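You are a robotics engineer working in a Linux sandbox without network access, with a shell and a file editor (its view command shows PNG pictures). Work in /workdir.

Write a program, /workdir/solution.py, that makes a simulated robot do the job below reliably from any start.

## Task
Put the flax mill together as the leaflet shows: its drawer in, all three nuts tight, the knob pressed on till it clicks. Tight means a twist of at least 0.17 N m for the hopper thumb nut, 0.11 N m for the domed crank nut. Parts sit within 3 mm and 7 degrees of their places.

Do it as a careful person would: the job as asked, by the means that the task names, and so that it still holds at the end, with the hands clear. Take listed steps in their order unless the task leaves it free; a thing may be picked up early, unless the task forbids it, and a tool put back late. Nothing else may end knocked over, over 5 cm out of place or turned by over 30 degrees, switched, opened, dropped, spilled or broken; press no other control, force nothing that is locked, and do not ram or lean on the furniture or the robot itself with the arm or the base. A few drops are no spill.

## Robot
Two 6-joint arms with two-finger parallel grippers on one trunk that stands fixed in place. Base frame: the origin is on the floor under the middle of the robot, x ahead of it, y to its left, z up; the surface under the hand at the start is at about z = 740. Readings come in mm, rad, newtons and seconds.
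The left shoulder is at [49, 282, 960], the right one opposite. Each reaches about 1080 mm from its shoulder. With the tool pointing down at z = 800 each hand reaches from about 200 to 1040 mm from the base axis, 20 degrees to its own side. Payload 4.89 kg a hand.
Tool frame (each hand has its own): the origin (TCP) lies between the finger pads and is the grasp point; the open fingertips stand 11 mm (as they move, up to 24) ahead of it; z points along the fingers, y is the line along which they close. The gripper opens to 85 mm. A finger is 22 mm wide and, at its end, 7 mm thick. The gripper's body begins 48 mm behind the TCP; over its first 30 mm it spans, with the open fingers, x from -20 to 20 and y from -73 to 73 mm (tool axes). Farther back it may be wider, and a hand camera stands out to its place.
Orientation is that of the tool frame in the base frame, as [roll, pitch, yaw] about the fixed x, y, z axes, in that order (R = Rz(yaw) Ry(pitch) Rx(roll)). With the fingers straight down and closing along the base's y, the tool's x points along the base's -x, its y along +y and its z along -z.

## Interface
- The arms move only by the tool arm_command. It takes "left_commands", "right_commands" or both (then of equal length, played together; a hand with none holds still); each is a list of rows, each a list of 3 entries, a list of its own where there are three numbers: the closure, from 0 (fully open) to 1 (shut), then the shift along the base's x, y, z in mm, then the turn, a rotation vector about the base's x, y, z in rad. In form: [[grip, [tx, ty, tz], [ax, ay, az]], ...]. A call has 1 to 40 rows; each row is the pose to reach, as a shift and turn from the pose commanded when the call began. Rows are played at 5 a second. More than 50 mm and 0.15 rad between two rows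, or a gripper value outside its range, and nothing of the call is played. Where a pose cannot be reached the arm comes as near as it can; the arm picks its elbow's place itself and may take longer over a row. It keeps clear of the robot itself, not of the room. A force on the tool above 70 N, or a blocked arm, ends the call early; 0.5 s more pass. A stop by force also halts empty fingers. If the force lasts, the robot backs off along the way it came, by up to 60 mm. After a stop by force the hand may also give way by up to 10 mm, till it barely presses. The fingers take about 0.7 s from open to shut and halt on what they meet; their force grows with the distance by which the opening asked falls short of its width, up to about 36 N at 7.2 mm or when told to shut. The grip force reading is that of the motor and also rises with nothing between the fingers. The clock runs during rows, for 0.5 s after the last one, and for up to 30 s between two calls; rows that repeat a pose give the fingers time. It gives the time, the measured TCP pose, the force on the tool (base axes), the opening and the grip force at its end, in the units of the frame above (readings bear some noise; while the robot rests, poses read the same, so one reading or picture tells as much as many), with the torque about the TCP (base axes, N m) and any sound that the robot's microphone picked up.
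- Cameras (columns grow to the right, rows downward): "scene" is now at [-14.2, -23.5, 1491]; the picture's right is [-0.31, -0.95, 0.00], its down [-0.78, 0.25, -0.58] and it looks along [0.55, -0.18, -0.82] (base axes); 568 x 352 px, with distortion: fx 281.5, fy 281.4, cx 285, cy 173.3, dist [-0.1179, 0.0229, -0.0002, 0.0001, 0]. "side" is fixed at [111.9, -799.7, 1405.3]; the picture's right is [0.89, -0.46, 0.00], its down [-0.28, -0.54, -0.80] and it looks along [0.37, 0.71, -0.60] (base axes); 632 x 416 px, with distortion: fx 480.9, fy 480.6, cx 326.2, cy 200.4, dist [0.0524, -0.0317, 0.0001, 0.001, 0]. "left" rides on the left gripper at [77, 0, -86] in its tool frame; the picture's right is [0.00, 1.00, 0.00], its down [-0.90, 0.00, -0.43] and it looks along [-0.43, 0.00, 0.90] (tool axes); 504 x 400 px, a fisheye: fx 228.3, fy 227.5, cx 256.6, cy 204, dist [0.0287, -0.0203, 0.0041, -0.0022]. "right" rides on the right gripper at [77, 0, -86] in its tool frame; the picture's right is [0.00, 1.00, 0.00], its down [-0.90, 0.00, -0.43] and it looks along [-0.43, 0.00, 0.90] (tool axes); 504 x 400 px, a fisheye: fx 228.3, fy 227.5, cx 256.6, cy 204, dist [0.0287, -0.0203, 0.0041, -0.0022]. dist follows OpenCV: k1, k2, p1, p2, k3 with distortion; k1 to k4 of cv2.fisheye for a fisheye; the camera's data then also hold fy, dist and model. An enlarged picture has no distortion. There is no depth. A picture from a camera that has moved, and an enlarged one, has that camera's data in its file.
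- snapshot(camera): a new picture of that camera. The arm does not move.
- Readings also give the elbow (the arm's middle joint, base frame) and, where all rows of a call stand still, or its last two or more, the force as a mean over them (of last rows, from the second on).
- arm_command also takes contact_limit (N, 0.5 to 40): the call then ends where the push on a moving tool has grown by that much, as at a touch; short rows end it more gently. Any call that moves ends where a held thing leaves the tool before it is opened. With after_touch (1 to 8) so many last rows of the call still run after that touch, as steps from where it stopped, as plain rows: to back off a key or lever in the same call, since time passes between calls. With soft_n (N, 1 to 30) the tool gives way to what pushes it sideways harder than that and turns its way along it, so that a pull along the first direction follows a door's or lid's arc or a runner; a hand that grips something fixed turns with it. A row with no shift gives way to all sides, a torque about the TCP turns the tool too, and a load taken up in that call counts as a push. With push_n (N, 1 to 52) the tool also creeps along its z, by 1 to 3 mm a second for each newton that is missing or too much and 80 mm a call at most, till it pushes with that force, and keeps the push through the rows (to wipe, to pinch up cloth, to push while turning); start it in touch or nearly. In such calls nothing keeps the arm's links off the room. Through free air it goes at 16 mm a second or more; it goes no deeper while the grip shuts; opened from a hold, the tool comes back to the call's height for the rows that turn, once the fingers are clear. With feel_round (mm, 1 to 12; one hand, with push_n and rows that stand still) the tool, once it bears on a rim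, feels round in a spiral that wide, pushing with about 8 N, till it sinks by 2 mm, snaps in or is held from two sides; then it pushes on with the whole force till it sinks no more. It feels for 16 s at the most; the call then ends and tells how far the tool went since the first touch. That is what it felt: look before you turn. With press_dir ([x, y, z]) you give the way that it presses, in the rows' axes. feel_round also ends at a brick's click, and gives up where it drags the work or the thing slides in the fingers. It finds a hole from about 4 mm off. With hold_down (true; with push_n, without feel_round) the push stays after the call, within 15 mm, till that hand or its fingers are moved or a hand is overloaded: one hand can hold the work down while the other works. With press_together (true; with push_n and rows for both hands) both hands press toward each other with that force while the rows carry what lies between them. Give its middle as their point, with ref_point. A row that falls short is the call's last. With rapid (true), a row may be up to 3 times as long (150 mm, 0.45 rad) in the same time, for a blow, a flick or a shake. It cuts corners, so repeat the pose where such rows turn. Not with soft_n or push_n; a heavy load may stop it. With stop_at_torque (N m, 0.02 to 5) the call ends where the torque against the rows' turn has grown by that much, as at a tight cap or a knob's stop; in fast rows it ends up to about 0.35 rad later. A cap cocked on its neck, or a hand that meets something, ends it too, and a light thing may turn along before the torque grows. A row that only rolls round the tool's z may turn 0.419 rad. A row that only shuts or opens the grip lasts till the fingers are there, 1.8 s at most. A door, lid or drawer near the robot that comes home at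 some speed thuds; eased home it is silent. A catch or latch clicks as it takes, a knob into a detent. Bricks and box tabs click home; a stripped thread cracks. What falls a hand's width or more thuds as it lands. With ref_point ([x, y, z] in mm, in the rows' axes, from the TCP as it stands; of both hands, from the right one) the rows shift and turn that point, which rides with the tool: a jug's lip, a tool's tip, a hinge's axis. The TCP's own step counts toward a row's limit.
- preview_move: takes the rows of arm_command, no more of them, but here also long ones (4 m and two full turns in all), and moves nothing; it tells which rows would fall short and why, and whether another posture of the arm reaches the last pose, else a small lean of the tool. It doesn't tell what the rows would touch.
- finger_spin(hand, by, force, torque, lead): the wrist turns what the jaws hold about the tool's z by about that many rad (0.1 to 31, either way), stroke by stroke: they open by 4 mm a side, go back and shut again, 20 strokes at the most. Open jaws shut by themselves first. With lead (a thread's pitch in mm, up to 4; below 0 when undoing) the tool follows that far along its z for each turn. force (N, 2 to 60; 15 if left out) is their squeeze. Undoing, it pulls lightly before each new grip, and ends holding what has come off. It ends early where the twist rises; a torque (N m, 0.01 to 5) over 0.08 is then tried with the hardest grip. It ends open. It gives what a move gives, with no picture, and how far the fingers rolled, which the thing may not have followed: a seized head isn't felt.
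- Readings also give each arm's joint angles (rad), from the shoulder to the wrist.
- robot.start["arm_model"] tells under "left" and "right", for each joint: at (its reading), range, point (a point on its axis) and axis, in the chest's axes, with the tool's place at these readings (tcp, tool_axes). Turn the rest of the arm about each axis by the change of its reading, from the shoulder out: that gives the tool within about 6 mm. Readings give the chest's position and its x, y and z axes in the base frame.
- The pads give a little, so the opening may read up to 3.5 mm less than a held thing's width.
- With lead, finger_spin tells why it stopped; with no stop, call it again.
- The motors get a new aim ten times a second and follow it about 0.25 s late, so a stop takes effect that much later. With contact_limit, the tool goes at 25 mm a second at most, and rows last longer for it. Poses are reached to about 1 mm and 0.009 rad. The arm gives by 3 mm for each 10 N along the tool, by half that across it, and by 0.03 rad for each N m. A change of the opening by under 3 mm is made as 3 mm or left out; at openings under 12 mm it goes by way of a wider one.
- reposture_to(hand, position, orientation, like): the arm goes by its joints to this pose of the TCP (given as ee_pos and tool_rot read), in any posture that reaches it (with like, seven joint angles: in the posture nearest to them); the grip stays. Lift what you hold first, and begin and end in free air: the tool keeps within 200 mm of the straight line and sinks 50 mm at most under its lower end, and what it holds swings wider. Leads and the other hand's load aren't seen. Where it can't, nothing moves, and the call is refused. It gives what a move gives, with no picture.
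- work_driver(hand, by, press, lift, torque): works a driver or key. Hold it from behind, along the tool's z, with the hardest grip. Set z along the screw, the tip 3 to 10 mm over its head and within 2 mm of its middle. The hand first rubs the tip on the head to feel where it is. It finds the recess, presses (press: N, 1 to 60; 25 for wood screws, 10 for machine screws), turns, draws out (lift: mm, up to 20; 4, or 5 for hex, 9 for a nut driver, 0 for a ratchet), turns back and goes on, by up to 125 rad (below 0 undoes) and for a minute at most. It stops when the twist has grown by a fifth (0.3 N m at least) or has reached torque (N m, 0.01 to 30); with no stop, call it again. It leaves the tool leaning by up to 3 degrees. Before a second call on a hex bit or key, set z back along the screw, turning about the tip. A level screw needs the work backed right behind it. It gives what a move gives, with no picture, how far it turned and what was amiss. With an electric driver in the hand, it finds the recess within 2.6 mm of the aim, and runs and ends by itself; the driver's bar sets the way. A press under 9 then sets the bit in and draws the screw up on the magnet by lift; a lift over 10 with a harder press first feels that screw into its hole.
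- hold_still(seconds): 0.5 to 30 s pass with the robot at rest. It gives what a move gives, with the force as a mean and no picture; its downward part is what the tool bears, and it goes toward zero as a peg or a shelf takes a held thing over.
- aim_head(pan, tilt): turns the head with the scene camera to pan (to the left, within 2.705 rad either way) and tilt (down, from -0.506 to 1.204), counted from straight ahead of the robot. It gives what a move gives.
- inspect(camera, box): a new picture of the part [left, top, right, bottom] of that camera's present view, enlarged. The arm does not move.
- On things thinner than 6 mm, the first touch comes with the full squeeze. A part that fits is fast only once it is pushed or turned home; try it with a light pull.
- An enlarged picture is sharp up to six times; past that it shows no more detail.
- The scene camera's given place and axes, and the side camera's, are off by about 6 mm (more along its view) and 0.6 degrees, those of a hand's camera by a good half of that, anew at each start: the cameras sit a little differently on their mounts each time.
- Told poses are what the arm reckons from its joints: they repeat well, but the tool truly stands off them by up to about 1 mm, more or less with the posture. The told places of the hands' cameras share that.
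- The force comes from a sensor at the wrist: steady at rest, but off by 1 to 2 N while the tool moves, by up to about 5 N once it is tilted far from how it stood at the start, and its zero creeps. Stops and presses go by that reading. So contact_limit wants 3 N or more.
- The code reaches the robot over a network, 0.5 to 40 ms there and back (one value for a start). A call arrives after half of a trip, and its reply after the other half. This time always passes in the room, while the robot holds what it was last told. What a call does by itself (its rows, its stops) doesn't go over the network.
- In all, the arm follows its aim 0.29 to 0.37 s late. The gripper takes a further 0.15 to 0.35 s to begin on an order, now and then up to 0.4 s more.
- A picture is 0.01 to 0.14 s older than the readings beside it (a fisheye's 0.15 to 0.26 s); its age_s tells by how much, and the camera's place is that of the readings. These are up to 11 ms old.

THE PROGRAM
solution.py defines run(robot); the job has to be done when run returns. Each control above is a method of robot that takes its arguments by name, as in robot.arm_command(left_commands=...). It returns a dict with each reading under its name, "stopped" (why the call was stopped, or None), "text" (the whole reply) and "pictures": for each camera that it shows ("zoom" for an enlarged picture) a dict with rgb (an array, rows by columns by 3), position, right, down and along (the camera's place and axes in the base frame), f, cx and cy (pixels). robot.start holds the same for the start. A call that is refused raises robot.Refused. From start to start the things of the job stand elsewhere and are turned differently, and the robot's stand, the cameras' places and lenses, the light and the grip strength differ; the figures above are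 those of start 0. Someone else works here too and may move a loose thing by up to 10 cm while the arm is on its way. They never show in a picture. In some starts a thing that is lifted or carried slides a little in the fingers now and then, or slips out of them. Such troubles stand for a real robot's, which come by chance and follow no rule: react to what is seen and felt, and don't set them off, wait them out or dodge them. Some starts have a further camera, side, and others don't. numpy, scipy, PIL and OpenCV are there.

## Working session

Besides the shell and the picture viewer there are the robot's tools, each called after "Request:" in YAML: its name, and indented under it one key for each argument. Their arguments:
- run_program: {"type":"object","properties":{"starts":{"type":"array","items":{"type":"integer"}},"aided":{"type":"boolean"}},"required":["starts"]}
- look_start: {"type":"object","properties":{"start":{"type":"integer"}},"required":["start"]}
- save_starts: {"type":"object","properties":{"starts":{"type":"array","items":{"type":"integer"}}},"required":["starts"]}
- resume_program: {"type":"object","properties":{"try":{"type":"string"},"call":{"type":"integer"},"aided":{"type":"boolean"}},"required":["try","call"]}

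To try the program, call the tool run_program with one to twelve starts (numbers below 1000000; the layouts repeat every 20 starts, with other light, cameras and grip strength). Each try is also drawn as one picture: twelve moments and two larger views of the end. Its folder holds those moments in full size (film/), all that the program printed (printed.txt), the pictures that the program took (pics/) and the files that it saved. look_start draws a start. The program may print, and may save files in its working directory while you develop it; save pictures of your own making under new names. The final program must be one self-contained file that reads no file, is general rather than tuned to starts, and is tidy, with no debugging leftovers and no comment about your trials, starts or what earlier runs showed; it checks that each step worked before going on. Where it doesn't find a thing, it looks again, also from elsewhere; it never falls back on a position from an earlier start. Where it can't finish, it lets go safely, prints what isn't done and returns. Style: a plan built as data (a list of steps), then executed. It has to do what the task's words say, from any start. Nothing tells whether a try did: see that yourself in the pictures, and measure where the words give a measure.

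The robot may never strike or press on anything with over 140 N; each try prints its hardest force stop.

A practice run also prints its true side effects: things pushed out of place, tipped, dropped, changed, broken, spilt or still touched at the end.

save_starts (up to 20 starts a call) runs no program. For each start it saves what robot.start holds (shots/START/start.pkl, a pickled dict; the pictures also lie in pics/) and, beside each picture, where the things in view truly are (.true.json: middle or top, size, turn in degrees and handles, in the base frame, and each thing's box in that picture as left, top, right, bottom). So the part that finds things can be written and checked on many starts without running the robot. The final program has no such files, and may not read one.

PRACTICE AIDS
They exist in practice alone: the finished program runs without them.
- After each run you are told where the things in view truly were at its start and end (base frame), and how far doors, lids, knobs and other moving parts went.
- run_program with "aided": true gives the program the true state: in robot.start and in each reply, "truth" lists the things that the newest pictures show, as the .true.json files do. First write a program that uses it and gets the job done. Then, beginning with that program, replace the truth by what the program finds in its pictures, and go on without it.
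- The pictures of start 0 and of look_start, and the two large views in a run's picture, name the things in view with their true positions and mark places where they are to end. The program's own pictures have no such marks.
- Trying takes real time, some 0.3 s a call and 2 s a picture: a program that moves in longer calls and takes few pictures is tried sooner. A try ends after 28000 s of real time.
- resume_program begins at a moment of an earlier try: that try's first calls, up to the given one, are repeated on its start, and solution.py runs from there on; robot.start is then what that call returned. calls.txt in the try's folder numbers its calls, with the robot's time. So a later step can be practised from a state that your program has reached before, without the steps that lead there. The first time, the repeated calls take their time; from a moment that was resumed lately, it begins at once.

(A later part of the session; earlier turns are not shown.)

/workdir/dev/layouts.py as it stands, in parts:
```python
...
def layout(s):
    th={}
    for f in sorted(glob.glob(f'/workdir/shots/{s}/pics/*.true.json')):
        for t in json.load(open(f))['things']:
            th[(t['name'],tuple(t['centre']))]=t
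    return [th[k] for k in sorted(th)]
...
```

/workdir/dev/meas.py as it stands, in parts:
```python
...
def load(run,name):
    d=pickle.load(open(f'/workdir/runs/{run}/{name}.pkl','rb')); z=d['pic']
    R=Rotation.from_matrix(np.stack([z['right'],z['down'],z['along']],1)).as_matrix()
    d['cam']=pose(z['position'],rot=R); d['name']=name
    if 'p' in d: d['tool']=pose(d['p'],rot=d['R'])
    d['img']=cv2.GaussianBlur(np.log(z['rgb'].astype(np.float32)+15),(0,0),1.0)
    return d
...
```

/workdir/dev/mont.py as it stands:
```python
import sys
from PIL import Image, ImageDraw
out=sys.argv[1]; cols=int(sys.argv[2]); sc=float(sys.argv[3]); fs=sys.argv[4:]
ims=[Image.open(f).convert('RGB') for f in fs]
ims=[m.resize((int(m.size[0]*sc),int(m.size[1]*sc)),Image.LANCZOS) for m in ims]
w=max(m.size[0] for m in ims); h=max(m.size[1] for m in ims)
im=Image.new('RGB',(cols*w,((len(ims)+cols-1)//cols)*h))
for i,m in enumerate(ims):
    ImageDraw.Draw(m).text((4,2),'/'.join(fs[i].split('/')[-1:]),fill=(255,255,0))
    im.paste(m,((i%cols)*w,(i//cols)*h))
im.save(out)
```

View /workdir/start0/pics/000_scene.png

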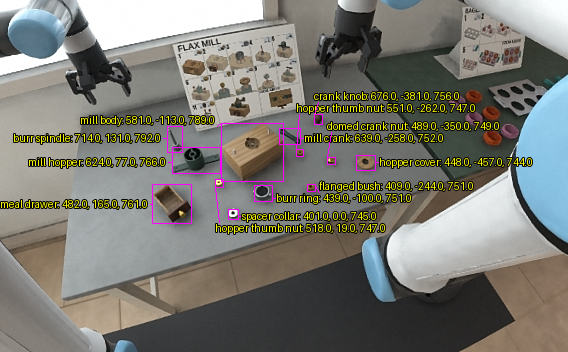

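View /workdir/pics/layouts.png

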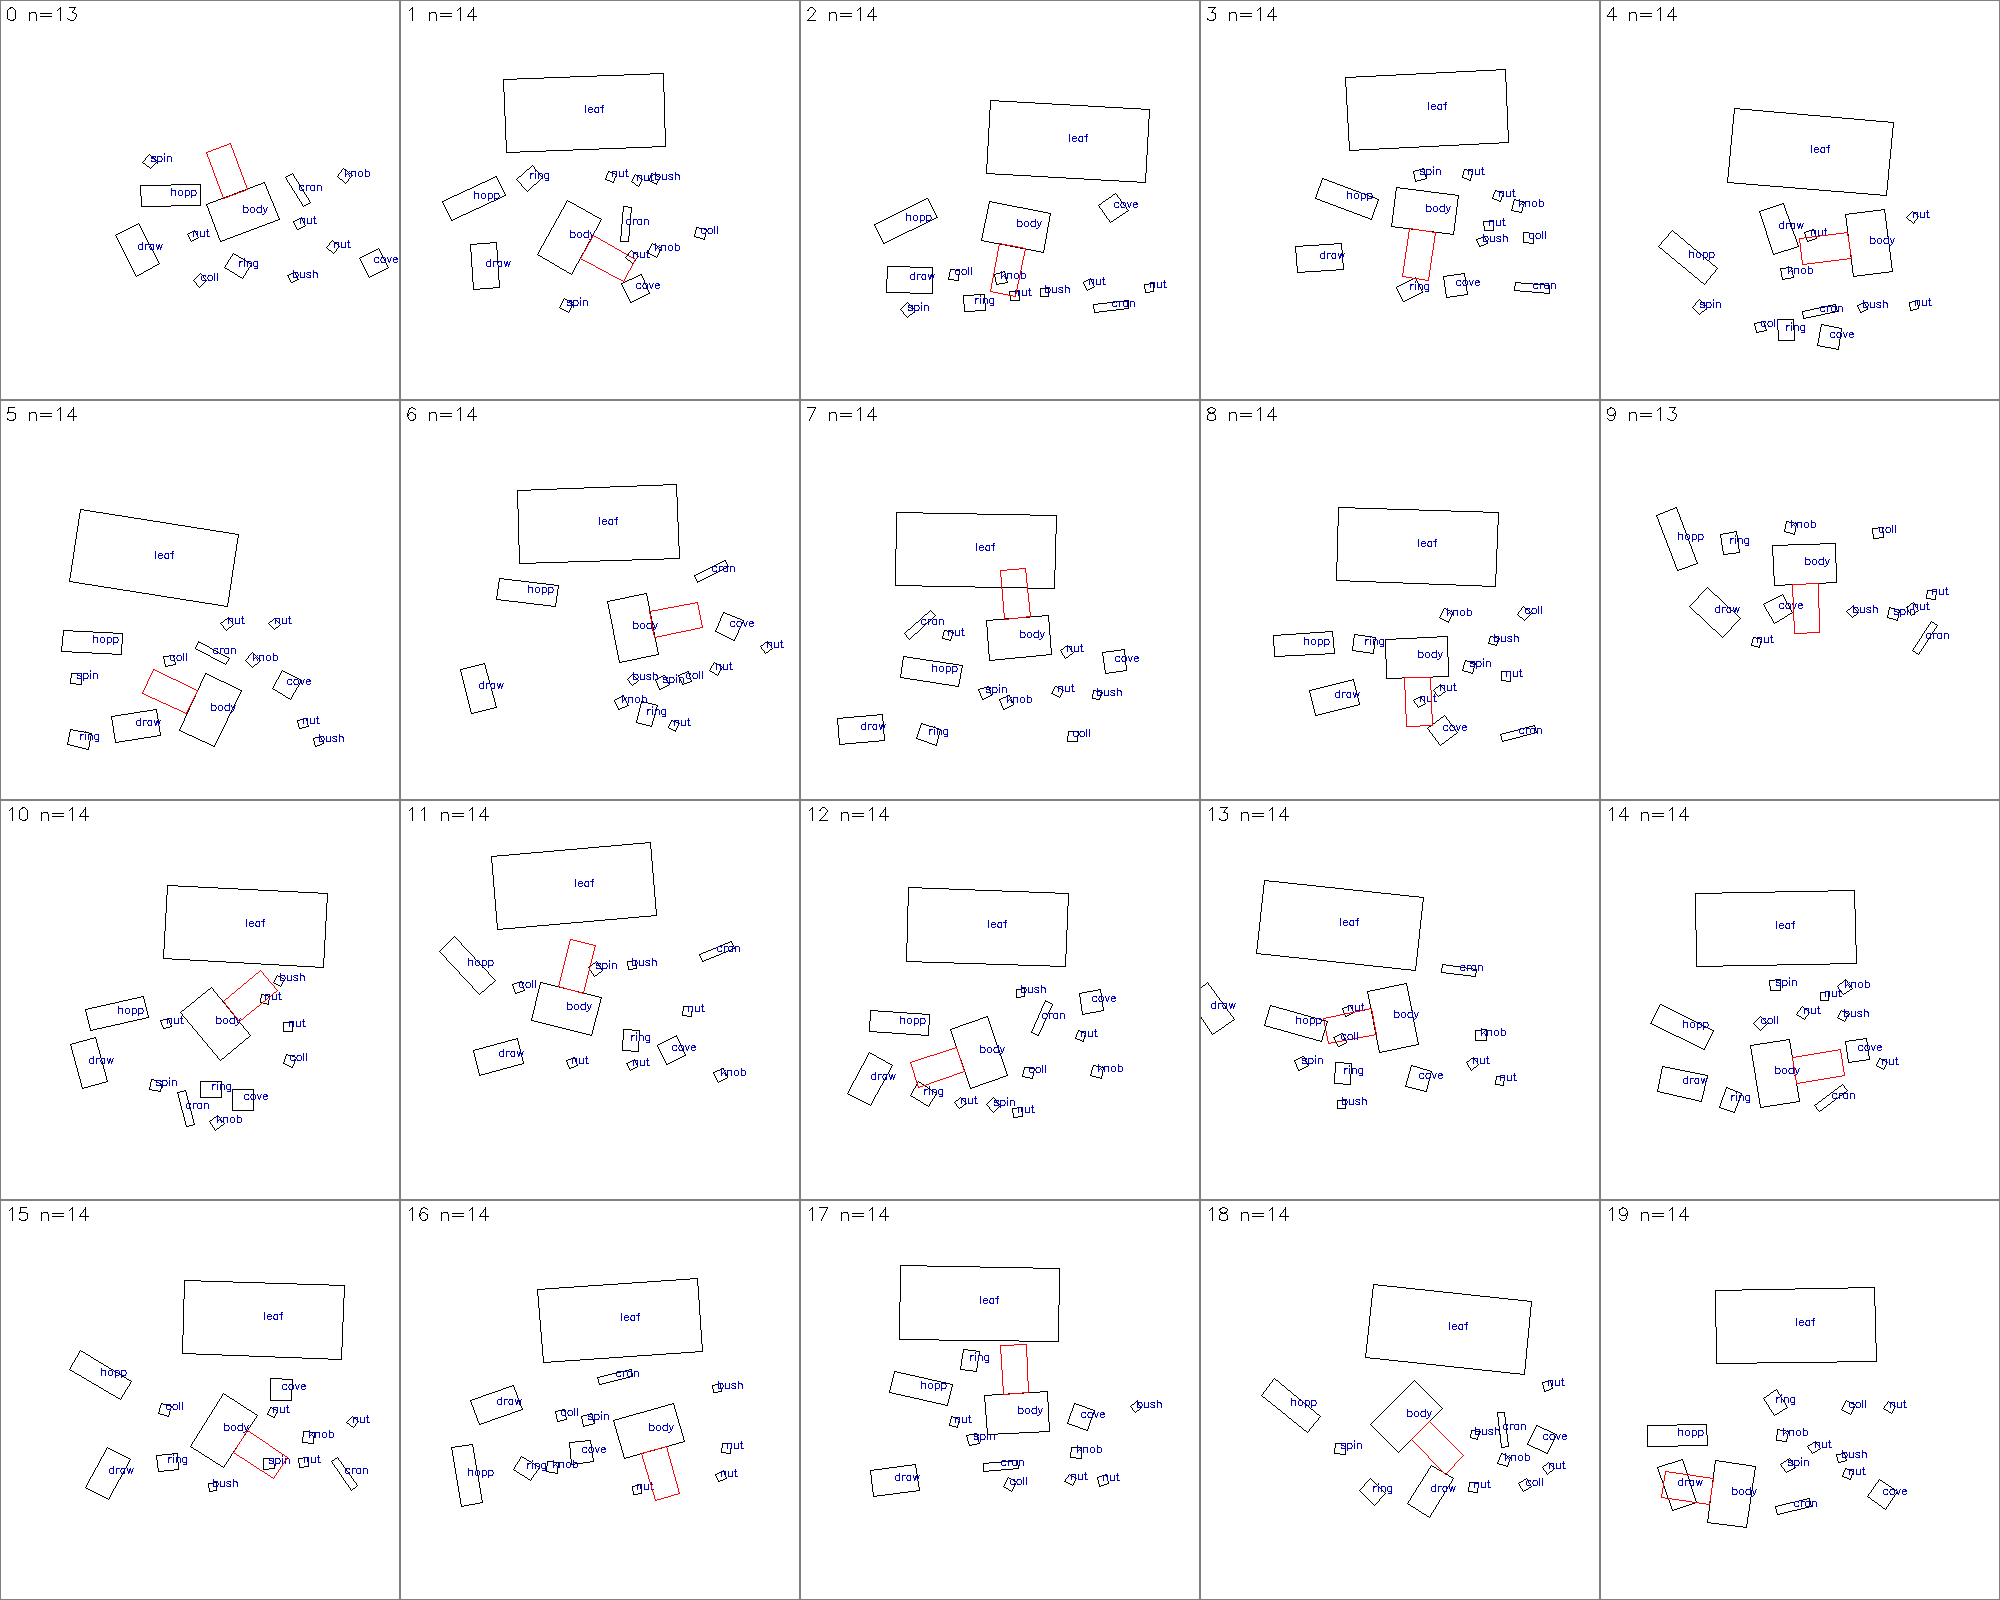

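```bash
cd /workdir; ls pics runs/*; python3 -c "
import sys; sys.path.insert(0,'dev')
from layouts import layout
for t in layout(3): print(t)
"; cat runs/005_start3/printed.txt | tail -40
```

```text
pics:
layouts.png
leaf.png
m1.png
m2.png
mont0.png
mont1.png
o.png
o1.png
o_burr_ring.png
o_burr_spindle.png
o_cam.png
o_crank_knob.png
o_domed_crank_nut.png
o_flanged_bush.png
o_hopper_cover.png
o_hopper_thumb_nut.png
o_meal_drawer.png
o_mill_body.png
o_mill_crank.png
o_mill_hopper.png
o_spacer_collar.png
o_tool.png

runs/002_start1:
calls.txt
film
film.png
leaf_0.png
leaf_1.png
leaf_2.png
leaf_3.png
leaf_all.png
pics
printed.txt
solution.py

runs/003_start1:
burr_ring_a.pkl
burr_ring_a.png
burr_ring_b.pkl
burr_ring_b.png
burr_spindle_a.pkl
burr_spindle_a.png
burr_spindle_b.pkl
burr_spindle_b.png
calls.txt
crank_knob_a.pkl
crank_knob_a.png
crank_knob_b.pkl
crank_knob_b.png
domed_crank_nut_a.pkl
domed_crank_nut_a.png
domed_crank_nut_b.pkl
domed_crank_nut_b.png
film
film.png
flanged_bush_a.pkl
flanged_bush_a.png
flanged_bush_b.pkl
flanged_bush_b.png
hopper_cover_a.pkl
hopper_cover_a.png
hopper_cover_b.pkl
hopper_cover_b.png
hopper_thumb_nut_a.pkl
hopper_thumb_nut_a.png
hopper_thumb_nut_b.pkl
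hopper_thumb_nut_b.png
meal_drawer_a.pkl
meal_drawer_a.png
meal_drawer_b.pkl
meal_drawer_b.png
mill_body_a.pkl
mill_body_a.png
mill_body_b.pkl
mill_body_b.png
mill_crank_a.pkl
mill_crank_a.png
mill_crank_b.pkl
mill_crank_b.png
mill_hopper_a.pkl
mill_hopper_a.png
mill_hopper_b.pkl
mill_hopper_b.png
pics
printed.txt
solution.py
spacer_collar_a.pkl
spacer_collar_a.png
spacer_collar_b.pkl
spacer_collar_b.png

runs/004_start3:
body_a.pkl
body_a.png
body_b.pkl
body_b.png
body_c.pkl
body_c.png
body_d.pkl
body_d.png
body_e.pkl
body_e.png
body_f.pkl
body_f.png
body_g.pkl
body_g.png
burr_ring_a.pkl
burr_ring_a.png
burr_ring_b.pkl
burr_ring_b.png
burr_ring_c.pkl
burr_ring_c.png
cal0.pkl
cal0.png
cal1.pkl
cal1.png
cal2.pkl
cal2.png
cal3.pkl
cal3.png
cal4.pkl
cal4.png
cal5.pkl
cal5.png
cal6.pkl
cal6.png
cal7.pkl
cal7.png
calls.txt
crank_knob_a.pkl
crank_knob_a.png
crank_knob_b.pkl
crank_knob_b.png
crank_knob_c.pkl
crank_knob_c.png
domed_crank_nut_a.pkl
domed_crank_nut_a.png
domed_crank_nut_b.pkl
domed_crank_nut_b.png
domed_crank_nut_c.pkl
domed_crank_nut_c.png
drw_a.pkl
drw_a.png
drw_b.pkl
drw_b.png
drw_c.pkl
drw_c.png
drw_d.pkl
drw_d.png
film
film.png
flanged_bush_a.pkl
flanged_bush_a.png
flanged_bush_b.pkl
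flanged_bush_b.png
flanged_bush_c.pkl
flanged_bush_c.png
hop_a.pkl
hop_a.png
hop_b.pkl
hop_b.png
hop_c.pkl
hop_c.png
hop_d.pkl
hop_d.png
hopper_thumb_nut_a.pkl
hopper_thumb_nut_a.png
hopper_thumb_nut_b.pkl
hopper_thumb_nut_b.png
hopper_thumb_nut_c.pkl
hopper_thumb_nut_c.png
mill_crank_a.pkl
mill_crank_a.png
mill_crank_b.pkl
mill_crank_b.png
mill_crank_c.pkl
mill_crank_c.png
pics
printed.txt
solution.py
spacer_collar_a.pkl
spacer_collar_a.png
spacer_collar_b.pkl
spacer_collar_b.png
spacer_collar_c.pkl
spacer_collar_c.png
spin_a.pkl
spin_a.png
spin_b.pkl
spin_b.png
spin_c.pkl
spin_c.png
spin_d.pkl
spin_d.png

runs/005_start3:
calls.txt
film
film.png
grip_0.0_0.0.pkl
grip_0.0_0.0.png
grip_1.6_0.0.pkl
grip_1.6_0.0.png
grip_1.6_0.7.pkl
grip_1.6_0.7.png
pics
printed.txt
solution.py
{'name': 'burr ring', 'centre': [377.0, -25.0, 751.0], 'size': [42.0, 55.0, 22.0], 'yaw': -154.0, 'tilt': 0, 'foot_top_z': [740.0, 762.0], 'box': [171, 210, 203, 237]}
{'name': 'burr spindle', 'centre': [679.0, -52.0, 792.0], 'size': [27.0, 28.0, 104.0], 'yaw': 14.0, 'tilt': 0, 'foot_top_z': [740.0, 844.0], 'box': [330, 111, 340, 156]}
{'name': 'crank knob', 'centre': [596.0, -311.0, 756.0], 'size': [28.0, 28.0, 33.0], 'yaw': 165.0, 'tilt': 0, 'foot_top_z': [740.0, 773.0], 'box': [394, 243, 412, 265]}
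{'name': 'domed crank nut', 'centre': [545.0, -233.0, 749.0], 'size': [24.0, 24.0, 18.0], 'yaw': 1.0, 'tilt': 0, 'foot_top_z': [740.0, 758.0], 'box': [338, 237, 353, 253]}
{'name': 'flanged bush', 'centre': [504.0, -216.0, 751.0], 'size': [21.0, 21.0, 21.0], 'yaw': 20.0, 'tilt': 0, 'foot_top_z': [740.0, 761.0], 'box': [312, 241, 326, 258]}
{'name': 'hopper cover', 'centre': [388.0, -147.0, 744.0], 'size': [56.0, 56.0, 9.0], 'yaw': -82.0, 'tilt': 0, 'foot_top_z': [740.0, 749.0], 'box': [215, 249, 253, 281]}
{'name': 'hopper thumb nut', 'centre': [623.0, -258.0, 747.0], 'size': [22.0, 22.0, 14.0], 'yaw': 70.0, 'tilt': 0, 'foot_top_z': [740.0, 754.0], 'box': [384, 222, 398, 235]}
{'name': 'hopper thumb nut', 'centre': [679.0, -178.0, 747.0], 'size': [22.0, 22.0, 14.0], 'yaw': 75.0, 'tilt': 0, 'foot_top_z': [740.0, 754.0], 'box': [374, 181, 387, 194]}
{'name': 'leaflet', 'centre': [850.0, -72.0, 873.0], 'size': [420.0, 193.0, 265.0], 'yaw': -87.0, 'tilt': 0, 'foot_top_z': [740.0, 1005.0], 'box': [298, 7, 532, 201]}
{'name': 'meal drawer', 'centre': [460.0, 212.0, 761.0], 'size': [68.0, 120.0, 43.0], 'yaw': -176.0, 'tilt': 0, 'foot_top_z': [740.0, 783.0], 'box': [128, 105, 189, 160]}
{'name': 'mill body', 'centre': [584.0, -66.0, 789.0], 'size': [164.0, 104.0, 99.0], 'yaw': -98.0, 'tilt': 0, 'foot_top_z': [740.0, 839.0], 'box': [248, 116, 349, 221]}
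{'name': 'mill crank', 'centre': [381.0, -348.0, 752.0], 'size': [91.0, 20.0, 25.0], 'yaw': 85.0, 'tilt': 0, 'foot_top_z': [740.0, 765.0], 'box': [292, 327, 338, 385]}
{'name': 'mill hopper', 'centre': [616.0, 140.0, 766.0], 'size': [156.0, 56.0, 52.0], 'yaw': -110.0, 'tilt': 0, 'foot_top_z': [740.0, 792.0], 'box': [229, 94, 260, 141]}
{'name': 'spacer collar', 'centre': [513.0, -338.0, 745.0], 'size': [26.0, 26.0, 11.0], 'yaw': 176.0, 'tilt': 0, 'foot_top_z': [740.0, 751.0], 'box': [368, 288, 387, 307]}
touch 0.25 64.0 [ 479.2 -469.7  757.9] [0.6 0.3 0.5] stopped in row 1 (right hand): the force on the tool changed by as much as was asked; the commanded pose now lies on the row's line, as far along as the tool got 28.0 ["stopped in row 1 (right hand): the force on the tool changed by as much as was asked; the commanded pose now lies on the row's line, as far along as the tool got"]
    [ 479.2 -469.7  757.8] [0.79, 0.09, 0.93]
touch 0.5 42.0 [ 480.5 -470.8  762.2] [ 0.9 -0.4  0.7] stopped in row 1 (right hand): the force on the tool changed by as much as was asked; the commanded pose now lies on the row's line, as far along as the tool got 32.1 ["stopped in row 1 (right hand): the force on the tool changed by as much as was asked; the commanded pose now lies on the row's line, as far along as the tool got"]
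    [ 480.4 -470.7  762.2] [0.43, -0.69, 0.45]
touch 0.7 25.2 [ 480.3 -469.6  763.9] [0.3 0.2 0.8] stopped in row 1 (right hand): the force on the tool changed by as much as was asked; the commanded pose now lies on the row's line, as far along as the tool got 36.3 ["stopped in row 1 (right hand): the force on the tool changed by as much as was asked; the commanded pose now lies on the row's line, as far along as the tool got"]
    [ 480.3 -469.5  763.9] [-0.11, -0.05, 0.61]
touch 0.85 13.3 [ 479.9 -470.2  764.5] [0.1 0.  0. ] stopped in row 1 (right hand): the force on the tool changed by as much as was asked; the commanded pose now lies on the row's line, as far along as the tool got 40.4 ["stopped in row 1 (right hand): the force on the tool changed by as much as was asked; the commanded pose now lies on the row's line, as far along as the tool got"]
    [ 479.8 -470.1  764.5] [0.18, -0.08, 0.27]
touch 1.0 0.0 [ 479.5 -470.1  763.9] [ 0.  -0.4  0.3] stopped in row 1 (right hand): the force on the tool changed by as much as was asked; the commanded pose now lies on the row's line, as far along as the tool got 44.5 ["stopped in row 1 (right hand): the force on the tool changed by as much as was asked; the commanded pose now lies on the row's line, as far along as the tool got"]
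    [ 479.5 -470.   763.9] [0.13, -0.3, 0.84]
right hand would fall short: row 1, 2 (row 1: joint 6 at its end (1 is at the shoulder); short by 1.0 mm and 0.384 rad; another posture of the arm reaches the last pose) dict_keys(['stopped', 'text', 'right hand would fall short', 'pictures'])
every row is in reach dict_keys(['stopped', 'text', 'every row is in reach', 'pictures'])
clock: 52.9
left_ee_pos: [556.9, 61.3, 1029.3]
left_tool_rot: [3.142, 0.0, -3.142]
left_ft_force: [-0.1, 0.3, -0.3]
left_mean force: [0.08, 0.21, -0.32]
left_torque: [-0.05, -0.03, 0.01]
left_opening: 85.0
left_grasp_force: 0.1
left_joint angles: [0.405, 0.283, 0.0, 1.538, 1.819, 1.571, 0.405]
left_elbow: [165.9, 366.9, 1367.9]
right_ee_pos: [479.7, -199.5, 949.7]
right_tool_rot: [3.138, 0.002, -3.139]
right_ft_force: [0.4, -0.5, -0.1]
right_mean force: [0.59, -0.3, -0.35]
right_torque: [0.07, 0.03, -0.01]
right_opening: 0.0
right_grasp_force: 36.4
right_joint angles: [0.195, 0.031, 0.0, 2.056, 2.089, 1.567, 0.194]
right_elbow: [71.0, -411.0, 1385.0]
chest position: [0.0, -0.1, 960.0]
chest axes: [[1.0, 0.0, 0.0], [0.0, 1.0, 0.0], [0.0, 0.0, 1.0]]
head pan, tilt: [-0.112, 0.941]
fingers rolled: 0.0
strokes: 0
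stopped: the jaws are shut, and hold nothing
[ 480.1   55.2 1122.2] [ 480.     55.13 1122.16]
[ 480.1   55.1 1122.3] [ 480.     55.13 1122.16]
[ 480.1   55.1 1122.3] [ 480.     55.13 1122.16]
```

View /workdir/pics/leaf.png

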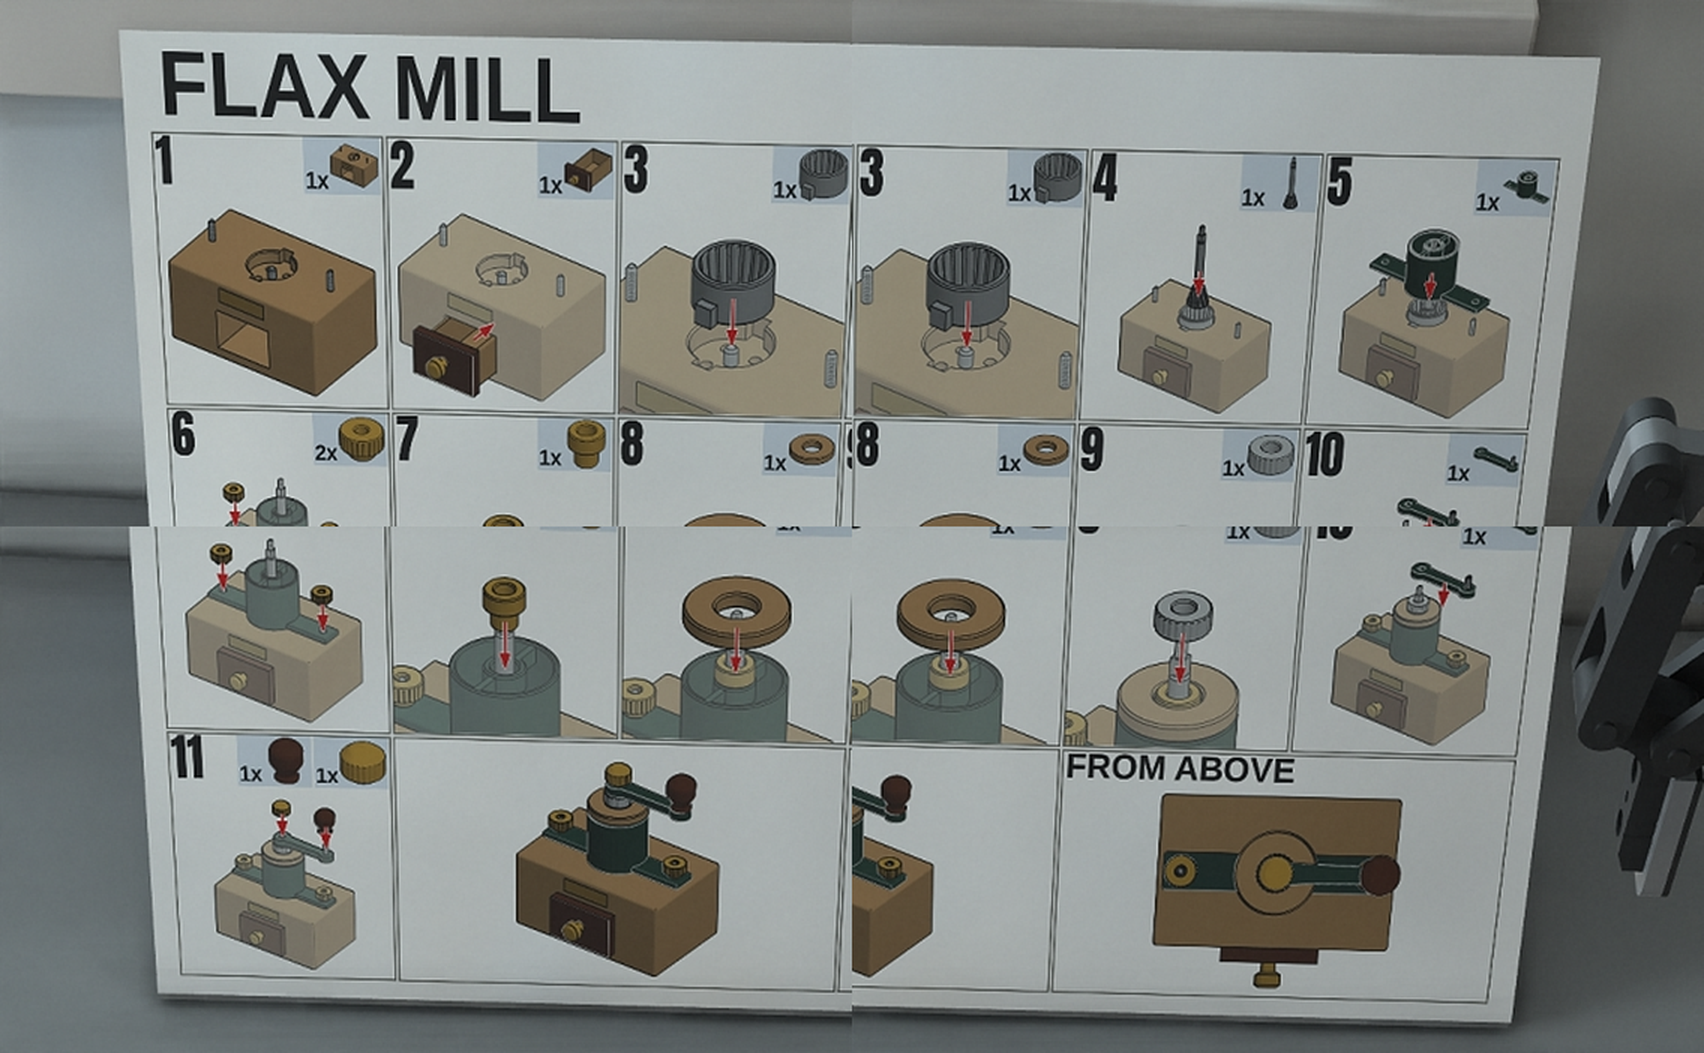

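```bash
cd /workdir; head -22 runs/005_start3/printed.txt | cut -c1-200; python3 -c "
import pickle
d=pickle.load(open('shots/3/start.pkl','rb'))
print(d.keys()); print(d['text'][:3000]); print(d['arm_model'])
for k,v in d['pictures'].items(): print(k,{a:b for a,b in v.items() if a!='rgb'})
"
```

```text
arrive t=2.1 [-0.4  0.3  0.3] [ 0.59 -0.   -0.59] [ 0.5 -0.1 -0.4] None []
rest t=4.2 [-0.2  0.4  0.3] [ 0.59 -0.   -0.59] [0.6 0.  0.1] None []
corr t=5.1 [ 0.4 -0.8 -0.6] [ 0.59 -0.   -0.59] [-0.1  0.2 -0.1] None []
corr t=6.0 [-0.2  0.5  0.7] [ 0.59 -0.   -0.59] [-0.1 -0.3 -0.5] None []
corr t=6.8 [-0.3  0.2 -0.7] [ 0.59 -0.   -0.59] [ 0.1 -0.3 -0.2] None []
[0, 0, -10] t=7.7 [-0.1  0.4 -0.1] [ 0.59 -0.   -0.59] [ 0.2 -0.1  0.4] None []
[0, 0, -10] t=8.6 [ 0.2  0.2 -0.5] [ 0.59 -0.   -0.59] [ 0.7 -0.3  0.2] None []
[0, 0, -10] t=9.5 [ 0.2  0.1 -0.3] [ 0.59 -0.   -0.59] [ 0.2  0.  -0.3] None []
[0, 0, 10] t=10.4 [-0.3  0.4 -0.6] [ 0.59 -0.   -0.59] [ 0.2 -0.3 -0.3] None []
[0.3, 0, 0] t=11.3 [-0.4  0.3 -0.6] [ 0.59 -0.   -0.59] [ 0.2  0.4 -0.2] None []
[0.3, 0, 0] t=12.2 [ 0.3  0.1 -0.6] [ 0.59 -0.   -0.59] [ 0.5 -0.1 -0.6] None []
[0.3, 0, 0] t=13.1 [-0.   0.1 -0.6] [ 0.59 -0.   -0.59] [ 0.4  0.2 -0.5] None []
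[-0.3, 0, 0] t=14.0 [ 0.3  0.1 -0.6] [ 0.59 -0.   -0.59] [ 0.3  0.3 -0.3] None []
[-0.3, 0, 0] t=14.9 [ 0.6  0.1 -0.6] [ 0.59 -0.   -0.59] [ 0.3  0.2 -0.4] None []
[-0.3, 0, 0] t=15.8 [ 0.1  0.1 -0.6] [ 0.59 -0.   -0.59] [ 0.5  0.3 -0.3] None []
[0, 0.3, 0] t=16.7 [ 0.1 -0.2 -0.6] [ 0.59 -0.   -0.59] [0.9 0.3 0. ] None []
[0, 0.3, 0] t=17.6 [ 0.1 -0.5 -0.6] [ 0.59 -0.   -0.59] [ 0.6  0.3 -0.2] None []
[0, -0.3, 0] t=18.4 [ 0.1 -0.2 -0.6] [ 0.59 -0.   -0.59] [ 0.6  0.3 -0.2] None []
[0, -0.3, 0] t=19.3 [ 0.1  0.1 -0.6] [ 0.59 -0.   -0.59] [ 0.7  0.3 -0.5] None []
[0, 0, -10] t=20.2 [0.1 0.1 0. ] [ 0.59 -0.   -0.59] [ 0.4 -0.1  0.5] None []
touch 0 85.0 [ 480.5 -470.   751.1] [ 0.7 -0.3  0.7] stopped in row 1 (right hand): the force on the tool changed by as much as was asked; the commanded pose now lies on the row's line, as far along a
    [ 480.3 -470.   751.1] [0.21, -0.13, 0.31]
dict_keys(['stopped', 'text', 'clock', 'left_ee_pos', 'left_tool_rot', 'left_ft_force', 'left_torque', 'left_opening', 'left_grasp_force', 'left_joint angles', 'left_elbow', 'right_ee_pos', 'right_tool_rot', 'right_ft_force', 'right_torque', 'right_opening', 'right_grasp_force', 'right_joint angles', 'right_elbow', 'chest position', 'chest axes', 'head pan, tilt', 'pictures', 'arm_model'])
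clock: 0.0
left_ee_pos: [556.9, 61.3, 1029.3]
left_tool_rot: [3.142, 0.0, -3.142]
left_ft_force: [0.0, 0.0, 0.0]
left_torque: [0.0, 0.0, 0.0]
left_opening: 85.0
left_grasp_force: 0.1
left_joint angles: [0.405, 0.283, 0.0, 1.538, 1.819, 1.571, 0.405]
left_elbow: [165.9, 366.9, 1367.9]
right_ee_pos: [583.2, -456.6, 1115.6]
right_tool_rot: [3.141, 0.0, 3.141]
right_ft_force: [0.0, 0.0, 0.0]
right_torque: [0.0, 0.0, 0.0]
right_opening: 85.0
right_grasp_force: 0.0
right_joint angles: [-0.328, 0.038, 0.0, 1.602, 1.641, 1.571, -0.328]
right_elbow: [77.0, -419.0, 1384.9]
chest position: [0.0, -0.1, 960.0]
chest axes: [[1.0, 0.0, 0.0], [0.0, 1.0, 0.0], [0.0, 0.0, 1.0]]
head pan, tilt: [-0.112, 0.941]
{'left': {'at': [0.40492, 0.28205, 0.0, 1.53816, 1.81933, 1.5708, 0.40457], 'range': [[-2.96706, 2.96706], [-1.65806, 1.95477], [0.0, 0.0], [0.03491, 2.86234], [-1.15192, 4.76475], [-2.96706, 2.96706], [-3.05433, 3.05433]], 'point': [[60.0, 420.0, 0.0], [5.6, 293.2, 0.0], [5.6, 293.2, 0.0], [166.0, 367.0, 408.2], [515.1, 217.4, 311.4], [465.1, 100.6, 311.4], [556.9, 61.3, 211.3]], 'axis': [[0.0, 0.0, -1.0], [0.3939, 0.9192, 0.0], [0.0, 0.0, 0.0], [0.3939, 0.9192, 0.0], [-0.3939, -0.9192, 0.0], [0.9192, -0.3939, -0.0008], [0.0008, -0.0003, 1.0]], 'slides': [False, False, False, False, False, False, False], 'tcp': [556.8, 61.3, 69.3], 'tool_axes': [[-1.0, 0.0002, 0.0008], [0.0002, 1.0, 0.0003], [-0.0008, 0.0003, -1.0]]}, 'right': {'at': [-0.32812, 0.0377, 0.0, 1.60239, 1.64043, 1.57097, -0.32812], 'range': [[-2.96706, 2.96706], [-1.65806, 1.95477], [0.0, 0.0], [0.03491, 2.86234], [-1.15192, 4.76475], [-2.96706, 2.96706], [-3.05433, 3.05433]], 'point': [[60.0, -420.0, 0.0], [104.5, -289.4, 0.0], [104.5, -289.4, 0.0], [77.5, -418.5, 424.7], [447.6, -544.6, 397.5], [488.6, -424.3, 397.5],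 [583.3, -456.6, 297.6]], 'axis': [[0.0, 0.0, 1.0], [0.3222, 0.9467, 0.0], [0.0, 0.0, 0.0], [0.3222, 0.9467, 0.0], [-0.3222, -0.9467, 0.0], [-0.9467, 0.3222, -0.0003], [0.0002, -0.0003, -1.0]], 'slides': [False, False, False, False, False, False, False], 'tcp': [583.3, -456.6, 155.5], 'tool_axes': [[-1.0, 0.0, -0.0002], [0.0, 1.0, -0.0003], [0.0002, -0.0003, -1.0]]}}
scene {'position': array([  -9.8,   -8.5, 1492.3]), 'right': array([-0.1117, -0.9937,  0.    ]), 'down': array([-0.8026,  0.0902, -0.5897]), 'along': array([ 0.586 , -0.0659, -0.8076]), 'f': 290.9, 'cx': 285.0, 'cy': 173.3, 'fy': 290.8, 'dist': array([-1.179e-01,  2.290e-02, -2.000e-04,  1.000e-04,  0.000e+00]), 'model': 'radial', 'age_s': 0.122}
right {'position': array([ 506.9, -456.1, 1202.4]), 'right': array([-2.0e-04,  1.0e+00,  1.2e-03]), 'down': array([ 9.025e-01, -4.000e-04,  4.307e-01]), 'along': array([ 0.4307,  0.0012, -0.9025]), 'f': 228.3, 'cx': 256.6, 'cy': 204.0, 'fy': 227.5, 'dist': array([ 0.0287, -0.0203,  0.0041, -0.0022]), 'model': 'fisheye', 'age_s': 0.164}
left {'position': array([ 479.1,   61.7, 1116.9]), 'right': array([-1.0e-04,  1.0e+00,  1.6e-03]), 'down': array([ 9.029e-01, -6.000e-04,  4.298e-01]), 'along': array([ 0.4298,  0.0015, -0.9029]), 'f': 228.3, 'cx': 256.6, 'cy': 204.0, 'fy': 227.5, 'dist': array([ 0.0287, -0.0203,  0.0041, -0.0022]), 'model': 'fisheye', 'age_s': 0.233}
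side {'position': array([ 135.5, -665.8, 1451.6]), 'right': array([ 0.7541, -0.6568,  0.    ]), 'down': array([-0.466 , -0.535 , -0.7047]), 'along': array([ 0.4628,  0.5314, -0.7095]), 'f': 571.3, 'cx': 326.2, 'cy': 200.4, 'fy': 570.9, 'dist': array([ 0.0524, -0.0317,  0.0001,  0.001 ,  0.    ]), 'model': 'radial', 'age_s': 0.1}
```

```bash
cd /workdir; cat > dev/b2.py <<'EOF'
import numpy as np, cv2, json, time, pickle
from scipy.spatial.transform import Rotation
from PIL import Image
np.set_printoptions(precision=2,suppress=True,linewidth=170)
inv=np.linalg.inv
def pose(xyz=(0,0,0),yaw=0.0,rot=None):
    out=np.eye(4); c,s=np.cos(yaw),np.sin(yaw)
    out[:3,:3]=[[c,-s,0],[s,c,0],[0,0,1]] if rot is None else rot
    out[:3,3]=xyz; return out
def turn(x=0.,y=0.,z=0.): return pose(rot=Rotation.from_rotvec([x,y,z]).as_matrix())
def apply(F,P): return np.asarray(P,float)@F[:3,:3].T+F[:3,3]
DOWN=turn(y=np.pi)
def down(p,yaw): return pose(p,yaw)@DOWN
def wrap(a,per=2*np.pi): return (a+per/2)%per-per/2
def tip(w): return 24.4-57.15+np.sqrt(57.15**2-(w/2-5.5)**2)
def lift(F,dz): return pose([0,0,dz])@F
NOM=pose([76.7,0,-86.7],rot=Rotation.from_euler('xyz',[-0.445,0,np.pi/2]).as_matrix())
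TRUTH={}
def note(r):
    t=r.get('truth') or []
    if isinstance(t,dict): t=t.get('things',t)
    for k in set(x['name'] for x in t): TRUTH[k]=[x for x in t if x['name']==k]
def tpose(name,i=0):
    t=TRUTH[name][i]; return pose(t['centre'][:2]+[t['foot_top_z'][0]],np.radians(t['yaw']))
def yaw_of(F): return np.arctan2(-F[0,1],F[1,1])
def extra(r): return [l for l in r['text'].split('\n') if not l.startswith(('left_','right_','chest','head','clock','left j','right j','truth'))]
class Hand:
    def __init__(s,robot,side):
        s.r=robot; s.side=side; s.take(robot.start); s.aim=s.tool.copy(); s.grip=float(np.clip(1-s.open/85,0,1)); s.n=0
        if robot.start[side+'_grasp_force']>20: s.grip=1.0
    def take(s,r):
        s.last=r; g=lambda k:np.array(r[s.side+'_'+k],float)
        s.tool=pose(g('ee_pos'),rot=Rotation.from_euler('xyz',g('tool_rot')).as_matrix())
        s.q=g('joint angles'); s.open=float(g('opening')); s.F=g('ft_force'); s.T=g('torque'); s.G=float(g('grasp_force'))
    def show(s,tag): print('%-12s t=%.1f'%(tag,s.last['clock']),s.tool[:3,3],'yaw %.1f'%np.degrees(yaw_of(s.tool)),'tilt',(s.tool[:2,2]*57.3),'open',s.open,'G',s.G,'F',s.F,'T',s.T,extra(s.last))
    def move(s,*poses,w=None,grip=None,step=48,rstep=0.145,hold=0,tag=None,**kw):
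        g=(s.grip if grip is None else grip) if w is None else float(np.clip(1-w/85,0,1))
        rows=[]; a=s.aim
        for b in poses or [s.aim]:
            d=b[:3,3]-a[:3,3]; v=Rotation.from_matrix(b[:3,:3]@a[:3,:3].T).as_rotvec()
            n=max(1,int(np.ceil(max(np.linalg.norm(d)/step,np.linalg.norm(v)/rstep))))
            for i in range(1,n+1):
                R=Rotation.from_rotvec(v*i/n).as_matrix()@a[:3,:3]
                rows.append([g,list(a[:3,3]+d*i/n-s.aim[:3,3]),list(Rotation.from_matrix(R@s.aim[:3,:3].T).as_rotvec())])
            a=b
        rows+=[rows[-1]]*hold
        r=s.r.arm_command(**{s.side+'_commands':rows},**kw); s.take(r); s.grip=g
        free=not r['stopped'] and not set(kw)-{'contact_limit','stop_at_torque'} and np.linalg.norm(s.tool[:3,3]-a[:3,3])<6
        s.aim=a.copy() if free else s.tool.copy()
        if tag: s.show(tag)
        return r
    def yaw_near(s,yaw,per,p):
        y0=yaw_of(s.tool); return y0+wrap(yaw-y0,per) if per<6 else yaw
    def over(s,F,z=960,**kw):
        a=s.aim.copy(); a[2,3]=max(a[2,3],z); b=F.copy(); b[2,3]=max(z,F[2,3])
        m=down((a[:3,3]+b[:3,3])/2,(yaw_of(a)+yaw_of(b))/2)
        s.move(a,m,**kw); return s.move(b,F,**kw)
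    def settle(s,F,**kw):
        s.aim=s.aim.copy(); e=s.aim[:3,3]-s.tool[:3,3]; G=F.copy(); G[:2,3]+=e[:2]
        r=s.move(G,**kw); return r
    def zoom(s,name,half=80,c=(256.6,240)):
        r=s.r.inspect(camera=s.side,box=[int(c[0]-half),int(c[1]-half),int(c[0]+half),int(c[1]+half)]); z=r['pictures']['zoom']; note(r)
        Image.fromarray(z['rgb']).save(name+'.png'); pickle.dump({'pic':z,'p':s.tool[:3,3],'R':s.tool[:3,:3],'open':s.open,'truth':r.get('truth')},open(name+'.pkl','wb'))
        return z
def tell(*names):
    for n in names:
        for t in TRUTH.get(n,[]): print('     truth',n,t['centre'],t['yaw'],'tilt',t['tilt'],t['foot_top_z'],{k:v for k,v in t.items() if k not in('name','centre','yaw','tilt','foot_top_z','size','box')})
EOF
cat > dev/e4.py <<'EOF'
def run(robot):
    note(robot.start); L,R=Hand(robot,'left'),Hand(robot,'right')
    B=tpose('mill body'); by=np.radians(TRUTH['mill body'][0]['yaw'])
    R.move(down([450,-560,1050],0))
    # drawer
    D=tpose('meal drawer')@pose([0,-32,0]); dy=np.radians(TRUTH['meal drawer'][0]['yaw'])
    g=down([0,14,10+tip(56)],np.pi/2)
    print('yaws',np.degrees(yaw_of(D@g)),np.degrees(yaw_of(B@g)))
    L.over(lift(D@g,50),w=76); L.move(D@g,contact_limit=8,tag='at drawer'); L.move(grip=1,tag='grip'); L.zoom('d_grip',120)
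    held=inv(L.tool)@D
    L.move(lift(L.aim,30),hold=2,tag='lifted')
    at=lambda y,z=13:B@pose([0,y,z])@inv(held)
    L.over(at(-52-92-5,40),z=880); L.move(at(-52-92-3),tag='front'); L.zoom('d_front',120); tell('meal drawer','mill body')
    L.move(at(-52-36),contact_limit=6,tag='in'); L.zoom('d_in',120); tell('meal drawer','mill body')
    L.move(w=70,tag='open'); L.move(lift(L.aim,50)); 
    P=lambda y,z:B@down([0,y,z],np.pi/2)
    L.move(P(-52-36-28-11-8,90),grip=1,hold=2); L.move(P(-52-36-28-11-8,12+21-8+24),contact_limit=6,tag='behind')
    L.move(P(-52-28-11+6,12+21-8+24),contact_limit=5,tag='push'); L.zoom('d_home',120); tell('meal drawer','mill body')
    L.move(P(-52-28-11+16,12+21-8+24),contact_limit=20,tag='push20'); L.zoom('d_push',120); tell('meal drawer','mill body')
    L.move(P(-120,60),P(-120,200)); L.zoom('d_after',120,(256,204)); tell('meal drawer','mill body')
EOF
cat dev/b2.py dev/e4.py > solution.py
```

```text
(no output)
```

Request:
run_program:
  starts: [3]
  aided: true

```text
start 3: the program ran to its end; ended at 34 s after 23 calls; force stops 0; side effects: none; picture: runs/006_start3/film.png
truly, at the start (base frame, mm): mill body middle [584.0, -66.0, 789.0], turned -98.0 degrees; burr ring middle [377.0, -25.0, 751.0], turned -154.0 degrees; burr spindle middle [679.0, -52.0, 792.0], turned 14.0 degrees; mill hopper middle [616.0, 140.0, 766.0], turned -110.0 degrees; flanged bush middle [504.0, -216.0, 751.0], turned 20.0 degrees; hopper cover middle [388.0, -147.0, 744.0], turned -82.0 degrees; spacer collar middle [513.0, -338.0, 745.0], turned 176.0 degrees; mill crank middle [381.0, -348.0, 752.0], turned 85.0 degrees; meal drawer middle [460.0, 212.0, 761.0], turned -176.0 degrees; hopper thumb nut middle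 [679.0, -178.0, 747.0], turned 75.0 degrees; hopper thumb nut middle [623.0, -258.0, 747.0], turned 70.0 degrees; domed crank nut middle [545.0, -233.0, 749.0], turned 1.0 degrees; crank knob middle [596.0, -311.0, 756.0], turned 165.0 degrees; leaflet middle [850.0, -72.0, 873.0], turned -87.0 degrees
truly, at the end (base frame, mm): mill body middle [597.0, -67.0, 789.0], turned -97.0 degrees; burr ring middle [377.0, -25.0, 751.0], turned -154.0 degrees; burr spindle middle [679.0, -52.0, 792.0], turned 14.0 degrees; mill hopper middle [616.0, 140.0, 766.0], turned -110.0 degrees; flanged bush middle [504.0, -216.0, 751.0], turned 20.0 degrees; hopper cover middle [388.0, -147.0, 744.0], turned -82.0 degrees; spacer collar middle [513.0, -338.0, 745.0], turned 176.0 degrees; mill crank middle [381.0, -348.0, 752.0], turned 85.0 degrees; meal drawer middle [578.0, -64.0, 773.0], turned -97.0 degrees; hopper thumb nut middle [679.0, -178.0, 747.0], turned 75.0 degrees; hopper thumb nut middle [623.0, -258.0, 747.0], turned 70.0 degrees; domed crank nut middle [545.0, -233.0, 749.0], turned 1.0 degrees; crank knob middle [596.0, -311.0, 756.0], turned 165.0 degrees; leaflet middle [850.0, -72.0, 873.0], turned -87.0 degrees
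yaws -86.0 -7.999999999999998
at drawer    t=9.2 [458.4 230.2 769.8] yaw -85.9 tilt [0.08 0.18] open 76.3 G 0.1 F [ 0.1  0.1 -0.1] T [-0.01  0.02  0.03] []
grip         t=11.3 [458.4 230.2 769.9] yaw -85.9 tilt [0.08 0.18] open 56.0 G 44.2 F [0.  0.4 0.2] T [-0.08  0.    0.02] []
lifted       t=12.8 [458.5 230.3 799.7] yaw -85.9 tilt [0.07 0.29] open 56.0 G 44.4 F [-0.4  0.3 -1.2] T [-0.05 -0.05 -0.01] []
front        t=17.9 [452.1 -48.2 782.9] yaw -7.9 tilt [-0.1   0.11] open 56.0 G 44.7 F [ 0.3  0.2 -0.3] T [-0.04  0.04  0.02] []
     truth meal drawer [471.0, -51.0, 774.0] -98.0 tilt 0 [753.0, 796.0] {}
     truth mill body [584.0, -66.0, 789.0] -98.0 tilt 0 [740.0, 839.0] {}
in           t=21.1 [510.1 -55.7 782.8] yaw -7.9 tilt [-0.16  0.11] open 56.0 G 44.6 F [ 0.4  0.7 -0.8] T [-0.12  0.06  0.  ] []
     truth meal drawer [529.0, -58.0, 774.0] -98.0 tilt 0 [753.0, 796.0] {}
     truth mill body [584.0, -66.0, 789.0] -98.0 tilt 0 [740.0, 839.0] {}
open         t=22.6 [510.1 -55.7 782.9] yaw -7.9 tilt [-0.1   0.11] open 70.0 G 0.1 F [-0.3  0.5  0. ] T [-0.08 -0.04  0.  ] []
behind       t=27.5 [450.4 -47.5 788.9] yaw -7.9 tilt [0.13 0.07] open 0.0 G 36.0 F [-0.1  0.7  0. ] T [-0.11 -0.02  0.02] []
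push         t=30.3 [493.7 -53.3 788.8] yaw -7.9 tilt [0.13 0.07] open 0.0 G 35.7 F [-0.1 -0.8 -0.8] T [ 0.11 -0.04  0.  ] ["stopped in row 2 (left hand): the force on the tool changed by as much as was asked; the commanded pose now lies on the row's line, as far along as the tool got"]
     truth meal drawer [567.0, -63.0, 773.0] -98.0 tilt 0 [752.0, 795.0] {}
     truth mill body [586.0, -66.0, 789.0] -98.0 tilt 0 [740.0, 839.0] {}
push20       t=31.8 [507.1 -55.7 789. ] yaw -8.0 tilt [-0.38  0.15] open 0.0 G 34.9 F [-6.9  1.2  0. ] T [-0.02 -0.03  0.  ] []
     truth meal drawer [578.0, -64.0, 773.0] -97.0 tilt 0 [752.0, 795.0] {}
     truth mill body [597.0, -67.0, 789.0] -97.0 tilt 0 [740.0, 839.0] {}
     truth meal drawer [578.0, -64.0, 773.0] -97.0 tilt 0 [752.0, 795.0] {}
     truth mill body [597.0, -67.0, 789.0] -97.0 tilt 0 [740.0, 839.0] {}
```

```bash
cd /workdir; r=runs/006_start3; python3 dev/mont.py pics/m1.png 3 1 $r/d_grip.png $r/d_front.png $r/d_in.png $r/d_home.png $r/d_push.png $r/d_after.png; tail -3 $r/calls.txt | cut -c1-200
```

```text
21 31.8 s inspect
22 33.6 s arm_command
23 33.6 s inspect
```

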